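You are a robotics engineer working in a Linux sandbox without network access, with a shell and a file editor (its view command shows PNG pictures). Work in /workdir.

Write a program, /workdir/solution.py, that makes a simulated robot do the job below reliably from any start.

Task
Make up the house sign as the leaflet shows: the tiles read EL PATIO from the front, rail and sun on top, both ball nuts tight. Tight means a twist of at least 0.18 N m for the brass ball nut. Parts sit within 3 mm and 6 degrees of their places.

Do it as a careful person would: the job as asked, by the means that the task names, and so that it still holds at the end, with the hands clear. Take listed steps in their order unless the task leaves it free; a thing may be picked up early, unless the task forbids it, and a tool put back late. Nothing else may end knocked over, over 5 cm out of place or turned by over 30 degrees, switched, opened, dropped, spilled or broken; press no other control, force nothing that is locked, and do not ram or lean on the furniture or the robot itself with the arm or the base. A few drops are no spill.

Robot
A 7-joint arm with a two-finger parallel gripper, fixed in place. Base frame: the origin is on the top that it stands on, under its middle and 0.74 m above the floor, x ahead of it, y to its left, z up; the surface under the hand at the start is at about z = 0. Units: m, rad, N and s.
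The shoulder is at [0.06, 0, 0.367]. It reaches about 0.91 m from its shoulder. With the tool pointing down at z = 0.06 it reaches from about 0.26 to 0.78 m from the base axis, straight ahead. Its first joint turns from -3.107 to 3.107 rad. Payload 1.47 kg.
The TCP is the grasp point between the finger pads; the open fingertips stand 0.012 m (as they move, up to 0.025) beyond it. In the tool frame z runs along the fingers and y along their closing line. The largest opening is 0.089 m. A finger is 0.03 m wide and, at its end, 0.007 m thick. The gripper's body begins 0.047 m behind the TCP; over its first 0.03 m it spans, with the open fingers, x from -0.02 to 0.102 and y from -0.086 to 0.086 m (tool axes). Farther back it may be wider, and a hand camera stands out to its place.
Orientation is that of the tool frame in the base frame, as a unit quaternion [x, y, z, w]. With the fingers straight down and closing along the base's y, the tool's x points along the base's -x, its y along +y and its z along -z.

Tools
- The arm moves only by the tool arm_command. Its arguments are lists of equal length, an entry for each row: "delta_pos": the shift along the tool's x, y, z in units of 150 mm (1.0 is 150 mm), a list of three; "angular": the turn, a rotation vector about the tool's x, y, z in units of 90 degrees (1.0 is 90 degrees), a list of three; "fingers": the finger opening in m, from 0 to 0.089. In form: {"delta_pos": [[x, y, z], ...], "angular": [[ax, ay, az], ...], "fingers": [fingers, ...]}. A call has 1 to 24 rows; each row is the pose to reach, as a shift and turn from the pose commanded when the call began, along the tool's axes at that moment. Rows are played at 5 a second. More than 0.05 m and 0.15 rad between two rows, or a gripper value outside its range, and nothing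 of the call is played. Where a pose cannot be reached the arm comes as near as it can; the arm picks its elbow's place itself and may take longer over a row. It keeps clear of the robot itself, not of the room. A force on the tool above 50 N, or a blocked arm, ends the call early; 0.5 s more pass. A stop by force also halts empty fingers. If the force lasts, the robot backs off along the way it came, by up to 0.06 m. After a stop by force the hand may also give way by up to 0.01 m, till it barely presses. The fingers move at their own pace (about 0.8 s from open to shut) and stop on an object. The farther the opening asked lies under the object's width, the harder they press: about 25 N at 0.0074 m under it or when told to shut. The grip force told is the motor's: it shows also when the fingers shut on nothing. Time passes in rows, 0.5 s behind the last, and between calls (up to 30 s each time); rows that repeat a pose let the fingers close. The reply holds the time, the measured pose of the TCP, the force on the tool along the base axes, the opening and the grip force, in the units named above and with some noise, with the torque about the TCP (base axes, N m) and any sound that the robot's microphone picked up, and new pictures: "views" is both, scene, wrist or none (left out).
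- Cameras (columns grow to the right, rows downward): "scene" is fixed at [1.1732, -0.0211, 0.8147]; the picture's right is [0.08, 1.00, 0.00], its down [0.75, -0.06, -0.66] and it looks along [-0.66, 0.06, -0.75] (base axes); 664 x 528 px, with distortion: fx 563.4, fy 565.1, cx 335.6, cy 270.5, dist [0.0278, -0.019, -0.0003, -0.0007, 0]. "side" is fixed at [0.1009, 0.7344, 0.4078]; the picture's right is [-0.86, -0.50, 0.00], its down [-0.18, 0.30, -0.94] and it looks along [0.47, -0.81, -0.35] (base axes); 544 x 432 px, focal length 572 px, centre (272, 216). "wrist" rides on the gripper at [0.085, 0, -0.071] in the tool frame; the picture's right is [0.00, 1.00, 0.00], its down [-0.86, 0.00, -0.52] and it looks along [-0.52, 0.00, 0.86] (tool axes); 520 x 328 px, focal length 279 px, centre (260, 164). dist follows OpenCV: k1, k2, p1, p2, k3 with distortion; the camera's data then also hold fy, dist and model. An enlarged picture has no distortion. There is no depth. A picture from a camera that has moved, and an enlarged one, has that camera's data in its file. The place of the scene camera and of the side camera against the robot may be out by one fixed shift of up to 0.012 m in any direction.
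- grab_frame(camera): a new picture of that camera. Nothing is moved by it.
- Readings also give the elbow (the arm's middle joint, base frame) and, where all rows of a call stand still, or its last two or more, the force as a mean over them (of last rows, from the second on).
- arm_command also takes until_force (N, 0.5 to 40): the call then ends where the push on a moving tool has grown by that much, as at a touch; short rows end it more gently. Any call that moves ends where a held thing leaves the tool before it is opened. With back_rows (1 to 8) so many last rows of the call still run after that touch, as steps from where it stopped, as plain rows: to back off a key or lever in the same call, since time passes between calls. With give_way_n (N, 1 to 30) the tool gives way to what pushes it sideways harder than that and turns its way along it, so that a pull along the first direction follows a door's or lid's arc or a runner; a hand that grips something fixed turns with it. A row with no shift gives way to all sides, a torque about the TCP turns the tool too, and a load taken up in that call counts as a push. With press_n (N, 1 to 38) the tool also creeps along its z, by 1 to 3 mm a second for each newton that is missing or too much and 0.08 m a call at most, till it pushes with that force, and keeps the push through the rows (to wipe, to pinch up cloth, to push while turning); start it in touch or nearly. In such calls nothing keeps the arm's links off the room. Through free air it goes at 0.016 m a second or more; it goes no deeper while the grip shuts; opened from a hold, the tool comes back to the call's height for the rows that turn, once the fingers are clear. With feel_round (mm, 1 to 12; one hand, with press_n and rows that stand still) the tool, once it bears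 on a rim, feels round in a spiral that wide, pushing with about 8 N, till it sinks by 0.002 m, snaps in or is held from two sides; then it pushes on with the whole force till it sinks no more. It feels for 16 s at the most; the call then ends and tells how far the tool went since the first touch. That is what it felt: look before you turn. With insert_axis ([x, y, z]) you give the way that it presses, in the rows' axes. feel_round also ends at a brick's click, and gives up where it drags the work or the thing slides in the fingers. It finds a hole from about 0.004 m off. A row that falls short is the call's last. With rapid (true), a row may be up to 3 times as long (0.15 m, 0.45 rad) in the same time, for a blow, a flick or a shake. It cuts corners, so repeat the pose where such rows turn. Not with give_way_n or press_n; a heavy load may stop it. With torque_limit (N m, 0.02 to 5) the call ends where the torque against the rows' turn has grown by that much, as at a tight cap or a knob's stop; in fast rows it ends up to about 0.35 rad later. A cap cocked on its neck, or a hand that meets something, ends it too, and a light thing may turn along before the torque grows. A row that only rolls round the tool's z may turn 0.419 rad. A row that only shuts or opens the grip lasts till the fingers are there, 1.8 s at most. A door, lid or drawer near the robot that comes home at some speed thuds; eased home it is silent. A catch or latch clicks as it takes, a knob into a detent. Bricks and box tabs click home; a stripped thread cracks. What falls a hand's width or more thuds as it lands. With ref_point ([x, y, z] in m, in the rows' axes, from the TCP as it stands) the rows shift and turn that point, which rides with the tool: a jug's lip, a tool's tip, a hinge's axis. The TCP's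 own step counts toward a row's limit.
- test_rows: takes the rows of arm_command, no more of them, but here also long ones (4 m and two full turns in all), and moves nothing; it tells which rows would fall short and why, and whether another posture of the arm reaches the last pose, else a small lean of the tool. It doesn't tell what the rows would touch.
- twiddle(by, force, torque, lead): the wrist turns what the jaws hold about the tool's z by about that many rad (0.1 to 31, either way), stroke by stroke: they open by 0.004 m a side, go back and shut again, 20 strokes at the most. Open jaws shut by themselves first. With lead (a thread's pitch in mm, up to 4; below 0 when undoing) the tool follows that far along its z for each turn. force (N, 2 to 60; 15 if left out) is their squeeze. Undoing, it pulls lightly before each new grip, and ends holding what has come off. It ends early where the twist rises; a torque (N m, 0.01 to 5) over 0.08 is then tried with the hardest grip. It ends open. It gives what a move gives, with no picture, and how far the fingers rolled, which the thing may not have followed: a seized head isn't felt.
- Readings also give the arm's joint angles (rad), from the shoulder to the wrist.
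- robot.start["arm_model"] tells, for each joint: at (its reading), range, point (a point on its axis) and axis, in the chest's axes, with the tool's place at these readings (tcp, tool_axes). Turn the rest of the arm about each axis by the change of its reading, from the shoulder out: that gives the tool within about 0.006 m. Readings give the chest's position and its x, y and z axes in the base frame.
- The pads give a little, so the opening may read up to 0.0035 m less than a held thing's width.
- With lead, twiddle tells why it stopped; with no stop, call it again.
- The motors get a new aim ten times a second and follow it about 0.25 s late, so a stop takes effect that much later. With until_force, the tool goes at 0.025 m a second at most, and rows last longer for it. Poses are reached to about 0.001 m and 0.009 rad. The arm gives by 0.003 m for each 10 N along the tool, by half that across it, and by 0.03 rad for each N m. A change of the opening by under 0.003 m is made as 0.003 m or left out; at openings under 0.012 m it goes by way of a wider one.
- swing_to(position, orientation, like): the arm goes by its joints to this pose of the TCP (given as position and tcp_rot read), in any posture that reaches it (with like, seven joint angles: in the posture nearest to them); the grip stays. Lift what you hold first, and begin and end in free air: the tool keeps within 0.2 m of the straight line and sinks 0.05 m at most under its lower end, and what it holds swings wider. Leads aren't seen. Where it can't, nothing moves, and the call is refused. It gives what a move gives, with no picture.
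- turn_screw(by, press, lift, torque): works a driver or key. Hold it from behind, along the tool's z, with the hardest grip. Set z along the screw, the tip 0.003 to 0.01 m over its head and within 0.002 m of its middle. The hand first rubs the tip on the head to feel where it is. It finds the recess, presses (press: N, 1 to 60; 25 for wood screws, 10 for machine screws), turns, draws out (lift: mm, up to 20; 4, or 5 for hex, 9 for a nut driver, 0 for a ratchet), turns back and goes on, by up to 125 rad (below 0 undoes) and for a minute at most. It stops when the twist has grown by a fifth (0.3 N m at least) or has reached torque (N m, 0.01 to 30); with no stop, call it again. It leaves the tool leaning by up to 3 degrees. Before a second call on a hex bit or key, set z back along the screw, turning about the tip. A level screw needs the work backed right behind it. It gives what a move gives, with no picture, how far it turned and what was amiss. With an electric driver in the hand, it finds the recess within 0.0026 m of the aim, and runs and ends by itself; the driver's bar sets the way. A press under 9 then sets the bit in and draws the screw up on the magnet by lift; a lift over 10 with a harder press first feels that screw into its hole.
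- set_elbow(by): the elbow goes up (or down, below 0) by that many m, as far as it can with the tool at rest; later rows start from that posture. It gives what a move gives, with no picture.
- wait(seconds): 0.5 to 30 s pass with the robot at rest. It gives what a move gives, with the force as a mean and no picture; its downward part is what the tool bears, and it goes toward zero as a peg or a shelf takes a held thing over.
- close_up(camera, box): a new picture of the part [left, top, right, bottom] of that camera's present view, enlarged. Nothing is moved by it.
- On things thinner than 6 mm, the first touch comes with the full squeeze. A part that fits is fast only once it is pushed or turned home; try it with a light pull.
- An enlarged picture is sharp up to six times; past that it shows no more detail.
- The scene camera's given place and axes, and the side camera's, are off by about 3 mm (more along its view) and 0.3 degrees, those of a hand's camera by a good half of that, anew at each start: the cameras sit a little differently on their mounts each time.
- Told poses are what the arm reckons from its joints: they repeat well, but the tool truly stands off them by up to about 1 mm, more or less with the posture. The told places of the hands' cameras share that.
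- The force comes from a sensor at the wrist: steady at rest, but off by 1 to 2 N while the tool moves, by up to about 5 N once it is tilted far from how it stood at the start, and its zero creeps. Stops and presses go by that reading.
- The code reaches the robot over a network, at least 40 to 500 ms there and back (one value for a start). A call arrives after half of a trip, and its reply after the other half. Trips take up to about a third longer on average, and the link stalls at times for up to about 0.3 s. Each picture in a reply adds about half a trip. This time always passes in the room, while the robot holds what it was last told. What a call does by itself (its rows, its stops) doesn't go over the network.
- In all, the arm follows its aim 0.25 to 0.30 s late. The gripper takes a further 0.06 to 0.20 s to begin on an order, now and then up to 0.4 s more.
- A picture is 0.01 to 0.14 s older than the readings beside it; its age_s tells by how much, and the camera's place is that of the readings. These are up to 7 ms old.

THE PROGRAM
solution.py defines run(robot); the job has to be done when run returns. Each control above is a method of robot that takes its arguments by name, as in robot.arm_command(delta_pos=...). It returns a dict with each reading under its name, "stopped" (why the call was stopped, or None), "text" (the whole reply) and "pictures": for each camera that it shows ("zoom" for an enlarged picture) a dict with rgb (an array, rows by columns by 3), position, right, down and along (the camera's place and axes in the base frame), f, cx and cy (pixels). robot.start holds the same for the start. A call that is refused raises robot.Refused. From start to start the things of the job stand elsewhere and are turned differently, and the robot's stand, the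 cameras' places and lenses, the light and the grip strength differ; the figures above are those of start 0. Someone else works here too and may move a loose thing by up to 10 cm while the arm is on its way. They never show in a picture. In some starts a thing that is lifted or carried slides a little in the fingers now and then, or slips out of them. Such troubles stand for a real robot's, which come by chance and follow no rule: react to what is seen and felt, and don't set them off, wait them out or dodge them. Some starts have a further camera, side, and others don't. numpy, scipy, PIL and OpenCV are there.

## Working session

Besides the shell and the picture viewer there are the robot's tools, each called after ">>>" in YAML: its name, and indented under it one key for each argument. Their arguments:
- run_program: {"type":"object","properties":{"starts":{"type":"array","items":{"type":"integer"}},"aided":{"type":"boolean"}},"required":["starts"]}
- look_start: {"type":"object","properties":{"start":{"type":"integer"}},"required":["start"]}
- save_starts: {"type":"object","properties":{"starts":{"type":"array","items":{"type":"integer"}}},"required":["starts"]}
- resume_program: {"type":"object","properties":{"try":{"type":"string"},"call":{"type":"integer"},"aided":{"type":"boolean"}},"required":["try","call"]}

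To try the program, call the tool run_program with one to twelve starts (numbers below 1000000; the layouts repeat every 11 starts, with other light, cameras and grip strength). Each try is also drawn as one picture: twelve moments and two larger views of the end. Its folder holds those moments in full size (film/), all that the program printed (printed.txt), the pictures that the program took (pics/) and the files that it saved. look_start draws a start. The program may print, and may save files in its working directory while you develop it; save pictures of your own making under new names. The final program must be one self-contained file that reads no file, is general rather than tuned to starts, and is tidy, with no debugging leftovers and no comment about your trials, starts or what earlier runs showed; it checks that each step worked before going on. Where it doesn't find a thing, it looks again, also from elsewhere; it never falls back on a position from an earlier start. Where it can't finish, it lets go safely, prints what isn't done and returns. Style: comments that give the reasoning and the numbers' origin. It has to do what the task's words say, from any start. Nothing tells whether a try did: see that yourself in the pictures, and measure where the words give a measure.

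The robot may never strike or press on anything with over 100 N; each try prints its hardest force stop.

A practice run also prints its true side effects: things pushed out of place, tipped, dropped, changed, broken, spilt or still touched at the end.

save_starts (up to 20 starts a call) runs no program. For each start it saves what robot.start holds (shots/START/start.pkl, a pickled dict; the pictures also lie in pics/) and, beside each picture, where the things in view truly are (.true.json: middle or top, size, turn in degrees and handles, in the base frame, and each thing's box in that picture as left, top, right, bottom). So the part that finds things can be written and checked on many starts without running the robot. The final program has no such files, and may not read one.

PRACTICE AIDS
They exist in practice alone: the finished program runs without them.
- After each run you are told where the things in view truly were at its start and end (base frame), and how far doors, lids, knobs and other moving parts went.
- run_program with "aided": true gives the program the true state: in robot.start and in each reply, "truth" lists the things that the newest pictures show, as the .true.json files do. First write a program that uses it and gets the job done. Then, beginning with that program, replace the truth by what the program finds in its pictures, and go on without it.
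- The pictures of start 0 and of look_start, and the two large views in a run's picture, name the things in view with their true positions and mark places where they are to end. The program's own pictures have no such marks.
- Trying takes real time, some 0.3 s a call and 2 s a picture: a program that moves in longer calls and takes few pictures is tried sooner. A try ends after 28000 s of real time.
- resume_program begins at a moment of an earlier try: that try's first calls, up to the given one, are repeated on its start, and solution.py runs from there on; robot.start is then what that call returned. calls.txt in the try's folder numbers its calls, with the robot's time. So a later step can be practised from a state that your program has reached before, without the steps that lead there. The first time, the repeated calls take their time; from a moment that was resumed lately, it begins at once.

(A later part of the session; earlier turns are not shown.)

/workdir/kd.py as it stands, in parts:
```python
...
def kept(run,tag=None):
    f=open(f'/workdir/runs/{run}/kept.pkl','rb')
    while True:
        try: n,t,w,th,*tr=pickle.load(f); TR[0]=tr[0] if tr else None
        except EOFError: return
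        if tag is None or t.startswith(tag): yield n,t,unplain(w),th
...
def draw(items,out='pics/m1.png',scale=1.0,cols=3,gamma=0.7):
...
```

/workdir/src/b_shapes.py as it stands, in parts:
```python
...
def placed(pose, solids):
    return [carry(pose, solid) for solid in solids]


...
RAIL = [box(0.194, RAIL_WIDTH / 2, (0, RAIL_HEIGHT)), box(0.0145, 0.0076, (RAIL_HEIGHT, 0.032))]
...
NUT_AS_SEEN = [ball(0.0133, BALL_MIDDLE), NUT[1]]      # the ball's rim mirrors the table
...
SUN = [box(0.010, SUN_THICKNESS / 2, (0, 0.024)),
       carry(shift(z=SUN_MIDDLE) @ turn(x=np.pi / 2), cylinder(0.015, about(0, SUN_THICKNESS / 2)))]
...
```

```bash
cd /workdir && grep -h "^inspect" runs/013*/log.txt | tr -d '[]' | awk '{n=($3=="tile")?"tile":$2; a=$(NF-2); d=sqrt($(NF-1)^2+$NF^2); printf "%s %.2f/%.1f\n", n,a,d}' | sort | awk '{if($1!=p)printf "\n%s:",$1; p=$1; printf " %s",$2}'; echo; grep -h "^slid\|^lagged\|^again" runs/013*/log.txt | tr '\n' ';'; for r in runs/013*; do grep -o "fingers rolled: [-0-9.]*\|^grip nut" $r/log.txt | awk -v r=$r '/grip/{printf " |"} /rolled/{printf " %.1f",$3} END{print " " r}'; done | grep '|'
```

```text
nut: 0.59/1.6 0.61/1.4 0.62/0.9 0.66/1.3 0.69/1.7 0.71/1.6 0.72/1.1 0.74/2.9 0.83/0.3 0.86/0.8 0.89/0.6 0.90/0.3 0.93/0.2 0.93/0.4 0.93/0.7 0.93/1.2 0.94/0.6 0.94/0.8 0.94/1.1 0.96/0.4 0.97/0.3 0.97/0.4 0.97/0.6 0.97/1.3 0.97/1.6 0.98/0.6 0.99/0.8 0.99/1.3 1.00/0.3 1.00/1.6
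rail: 0.27/1.4 0.27/2.3 0.29/0.8 0.30/0.7 0.36/2.8 0.37/1.7 0.38/2.0 0.38/2.3 0.41/2.2
sun: 0.48/1.2 0.51/1.6 0.59/1.4 0.60/0.5 0.61/1.0 0.64/1.2
tile: 0.96/0.5 0.96/1.1 1.00/0.0 1.00/0.1 1.00/0.1 1.00/0.2 1.00/0.2 1.00/0.2 1.00/0.2 1.00/0.2 1.00/0.2 1.00/0.2 1.00/0.2 1.00/0.2 1.00/0.2 1.00/0.2 1.00/0.3 1.00/0.3 1.00/0.3 1.00/0.3 1.00/0.3 1.00/0.3 1.00/0.3 1.00/0.3 1.00/0.3 1.00/0.3 1.00/0.3 1.00/0.3 1.00/0.3 1.00/0.3 1.00/0.4 1.00/0.4 1.00/0.4 1.00/0.4 1.00/0.4 1.00/0.4 1.00/0.4 1.00/0.5 1.00/0.5 1.00/0.5 1.00/0.5 1.00/0.5 1.00/0.5 1.00/0.5 1.00/0.5 1.00/0.5 1.00/0.5 1.00/0.5 1.00/0.5 1.00/0.5 1.00/0.5 1.00/0.5 1.00/0.6 1.00/0.6 1.00/0.6 1.00/0.6 1.00/0.6 1.00/0.6 1.00/0.7 1.00/0.7 1.00/0.7 1.00/0.7 1.00/0.7 1.00/0.7 1.00/0.7 1.00/0.7 1.00/0.7 1.00/0.7 1.00/0.7 1.00/0.8 1.00/0.8 1.00/0.8 1.00/0.8 1.00/0.8 1.00/0.9 1.00/0.9 1.00/0.9 1.00/0.9 1.00/0.9 1.00/0.9 1.00/0.9 1.00/0.9 1.00/1.0 1.00/1.0 1.00/1.0 1.00/1.0 1.00/1.1 1.00/1.1 1.00/1.1 1.00/1.1 1.00/1.1 1.00/1.1 1.00/1.1 1.00/1.1 1.00/1.1 1.00/1.2 1.00/1.2 1.00/1.2 1.00/1.2 1.00/1.2 1.00/1.2 1.00/1.3 1.00/1.3 1.00/1.3 1.00/1.3 1.00/1.3 1.00/1.4 1.00/1.4 1.00/1.4 1.00/1.4 1.00/1.4 1.00/1.6 1.00/2.0 1.00/2.2
slid 10.5939;slid 4.0866;slid 4.8011;slid 0.7995;slid 0.3002;slid -0.0965;slid 4.0018;slid 3.8003;again tile stand 0.8023 [ 0.7614 -0.2558] 102.0;again tile stand 0.8049 [ 0.7615 -0.2553] 102.0;again tile stand 0.8017 [ 0.7613 -0.2553] 102.0;again tile stand 0.7986 [ 0.7615 -0.2552] 102.0;again tile stand 0.8018 [ 0.7612 -0.2552] 102.0;slid 0.3021;slid 3.1999;slid 4.3938;slid 4.4789;slid 1.1011;slid 1.4006;slid -0.7969;slid 3.2082;slid 8.8007;slid 4.0011;lagged 0.0257 0.0277;slid 0.9994;slid 5.9996;slid 15.7008;slid 9.2017;slid 3.4922; | runs/013_start33
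 | 21.1 16.1 0.5 0.0 | 20.4 15.7 1.5 0.0 runs/013_start35
 | 21.1 16.1 0.5 0.0 | 15.7 15.7 6.3 0.0 runs/013_start36
 | 21.1 16.2 3.2 2.7 6.2 0.0 | runs/013_start39
 | 21.1 16.2 0.4 0.0 | 21.1 15.9 0.7 0.0 runs/013_start40
 | 21.1 16.4 0.2 | 17.6 15.7 4.5 0.0 runs/013_start41
 | 21.1 16.1 0.7 0.0 | 20.8 15.7 1.5 0.0 runs/013_start42
 | 21.1 16.2 0.5 0.0 | 20.8 15.7 1.4 0.0 runs/013_start43
 | 21.1 16.2 0.4 0.0 | | | 21.1 15.9 0.7 0.0 runs/013_start48
```

```bash
cd /workdir && cat > t_in.py <<'E'
from kd import *
items=[]
for run,tag,sh in [('013_start35','placed rail',RAIL),('013_start41','placed rail',RAIL),('013_start35','placed sun',SUN),('013_start41','placed sun',SUN),('013_start35','placed nut',NUT_AS_SEEN),('013_start41','placed nut',NUT_AS_SEEN)]:
    n,t,(v,p),th=list(kept(run,tag))[-1]; items.append((v,placed(p,sh),[]))
for run in ('013_start35','013_start41','013_start48'):
    n,t,v,th=list(kept(run,'final'))[-1]; items.append((v,[],[]))
draw(items)
E
python3 t_in.py
```

```text
(no output)
```

View /workdir/pics/m1.png

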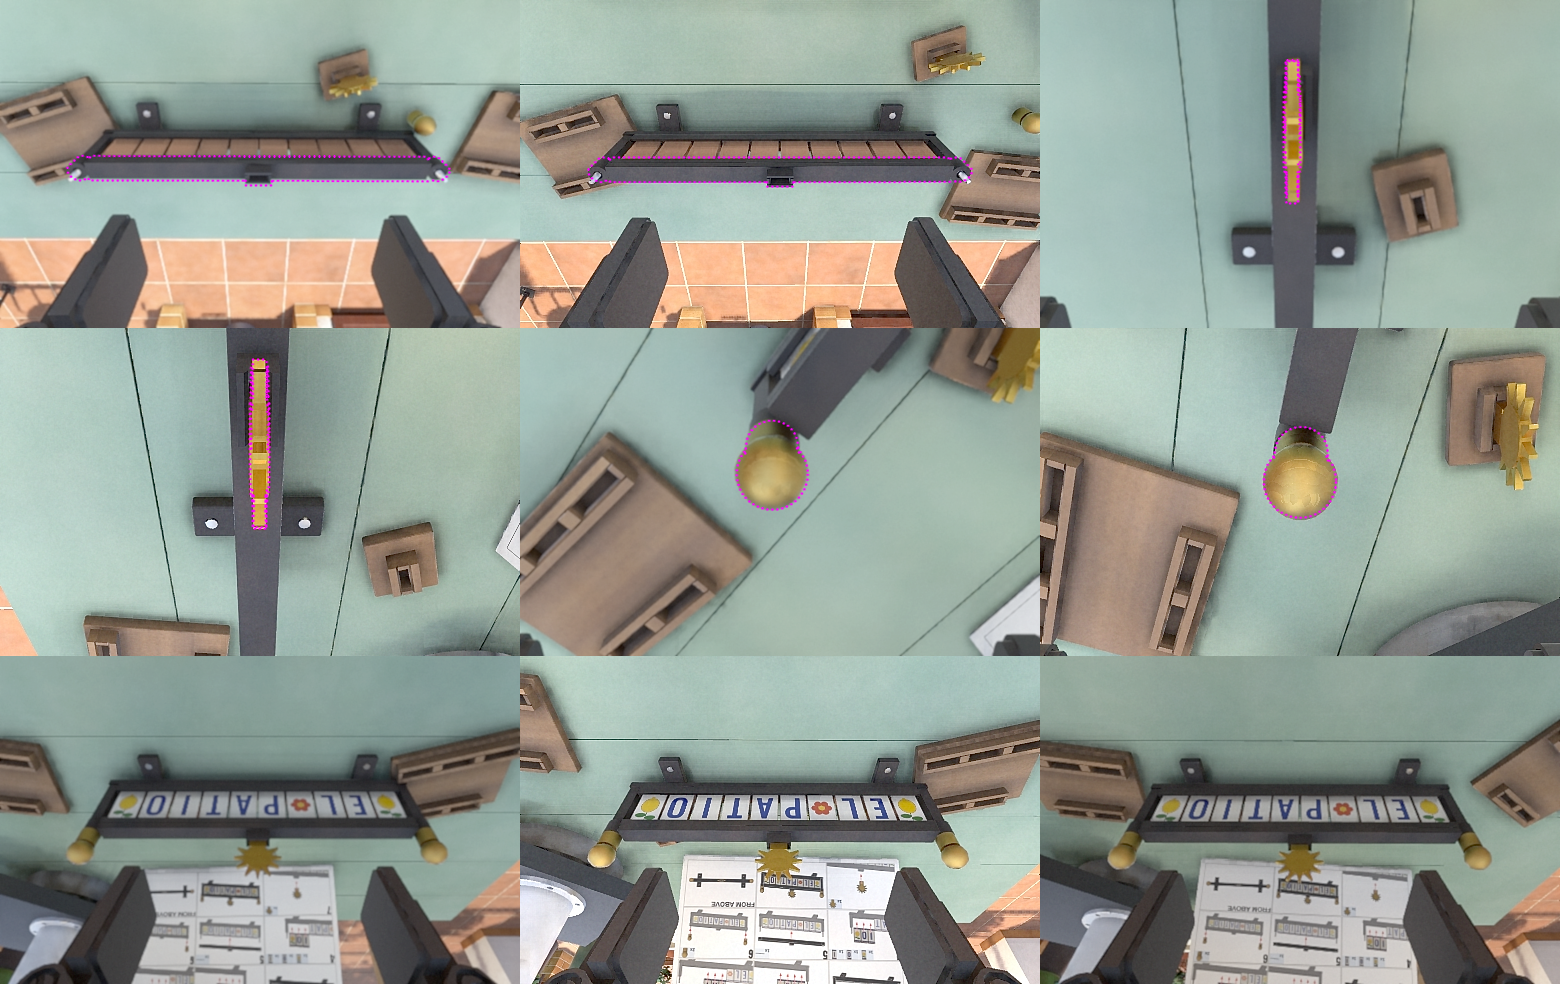

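```bash
cd /workdir && for r in runs/01[013]*; do awk -v r=${r#runs/} '/^grip/{n++; seen=0} /TRUE HELD/{ s=$0; sub(/.*err \[/,"",s); sub(/\].*/,"",s); split(s,a," "); if ((a[3]>2.5||a[3]<-2.5)&&!seen){seen=1; nm=($3=="letter")?$4:$3; out=out sprintf(" #%d %s(%.0f,%.0f)t%s",n,nm,a[1],a[3],$NF)} } END{if(out)print r out}' $r/log.txt; done
```

```text
010_start11 #1 lemon(3,-21)t0 #2 e(2,-22)t0 #3 l(8,-18)t0 #4 flower(-0,-20)t0 #5 p(0,-21)t0 #6 a(3,-20)t0 #7 t(0,-21)t0 #8 i(-3,-21)t0 #9 o(0,-20)t0 #10 lemon(-1,-20)t0 #11 top(-0,-20)t0
010_start12 #1 lemon(-2,-20)t0 #2 e(1,-20)t0 #3 l(0,-20)t0 #4 flower(-0,-21)t0 #5 p(-1,-20)t0 #6 a(-1,-20)t0 #7 t(-1,-20)t0 #8 i(-1,-21)t0 #9 o(-0,-21)t0 #10 lemon(0,-20)t0 #11 top(0,-20)t0 #12 brass(0,-20)t0 #13 brass(0,-20)t0
010_start13 #1 lemon(3,-19)t1 #2 e(-0,-21)t0 #3 l(7,-20)t0 #4 flower(1,-21)t1 #5 p(-2,-21)t0 #6 a(3,-20)t0 #7 t(-0,-20)t0 #8 o(-0,-19)t0 #9 i(-0,-20)t0 #10 lemon(-1,-20)t0 #11 top(2,-20)t0 #12 brass(-1,-20)t0 #13 brass(0,-21)t0 #14 sun(4,-19)t0
010_start14 #1 lemon(-1,-20)t0 #2 e(-0,-20)t0
010_start17 #1 lemon(4,-20)t1 #2 e(1,-21)t0 #3 l(3,-20)t0 #4 flower(2,-20)t0 #5 p(-2,-20)t0 #6 a(0,-20)t0
010_start18 #1 lemon(1,-21)t0 #2 e(1,-21)t0 #3 l(7,-20)t0 #4 flower(2,-20)t0 #5 p(-3,-21)t0 #6 a(1,-20)t0 #7 t(1,-20)t0 #8 i(0,-21)t0 #9 o(-0,-20)t0 #10 lemon(0,-20)t0 #11 top(-0,-19)t0 #12 brass(-0,-20)t0 #13 brass(-1,-19)t0 #14 sun(0,-21)t0
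010_start19 #1 lemon(-1,-21)t0 #2 e(0,-21)t0 #3 l(0,-21)t0 #4 flower(9,-17)t0
010_start20 #1 lemon(2,-20)t1 #2 e(0,-21)t0 #3 l(6,-20)t0 #4 flower(3,-12)t0
010_start21 #1 lemon(4,-20)t0
011_start22 #5 p(-1,5)t0
011_start31 #5 p(0,5)t0 #6 a(-1,4)t1 #12 brass(-2,20)t1
011_start32 #3 l(-1,4)t1
013_start33 #3 l(-4,8)t6 #12 brass(-25,141)t83
013_start34 #4 flower(-0,4)t1 #9 o(-0,3)t0 #11 top(2,84)t0
013_start36 #6 a(-1,4)t0 #10 lemon(-1,3)t0
013_start39 #2 e(-1,3)t0 #3 l(-1,4)t1 #10 lemon(-2,4)t1 #13 brass(147,98)t83
013_start43 #14 sun(4,17)t1
013_start48 #1 lemon(0,9)t1 #9 i(-0,4)t0
013_start49 #7 a(-1,15)t2 #8 t(-1,9)t1 #10 o(-2,3)t1 #12 top(1,20)t0
```

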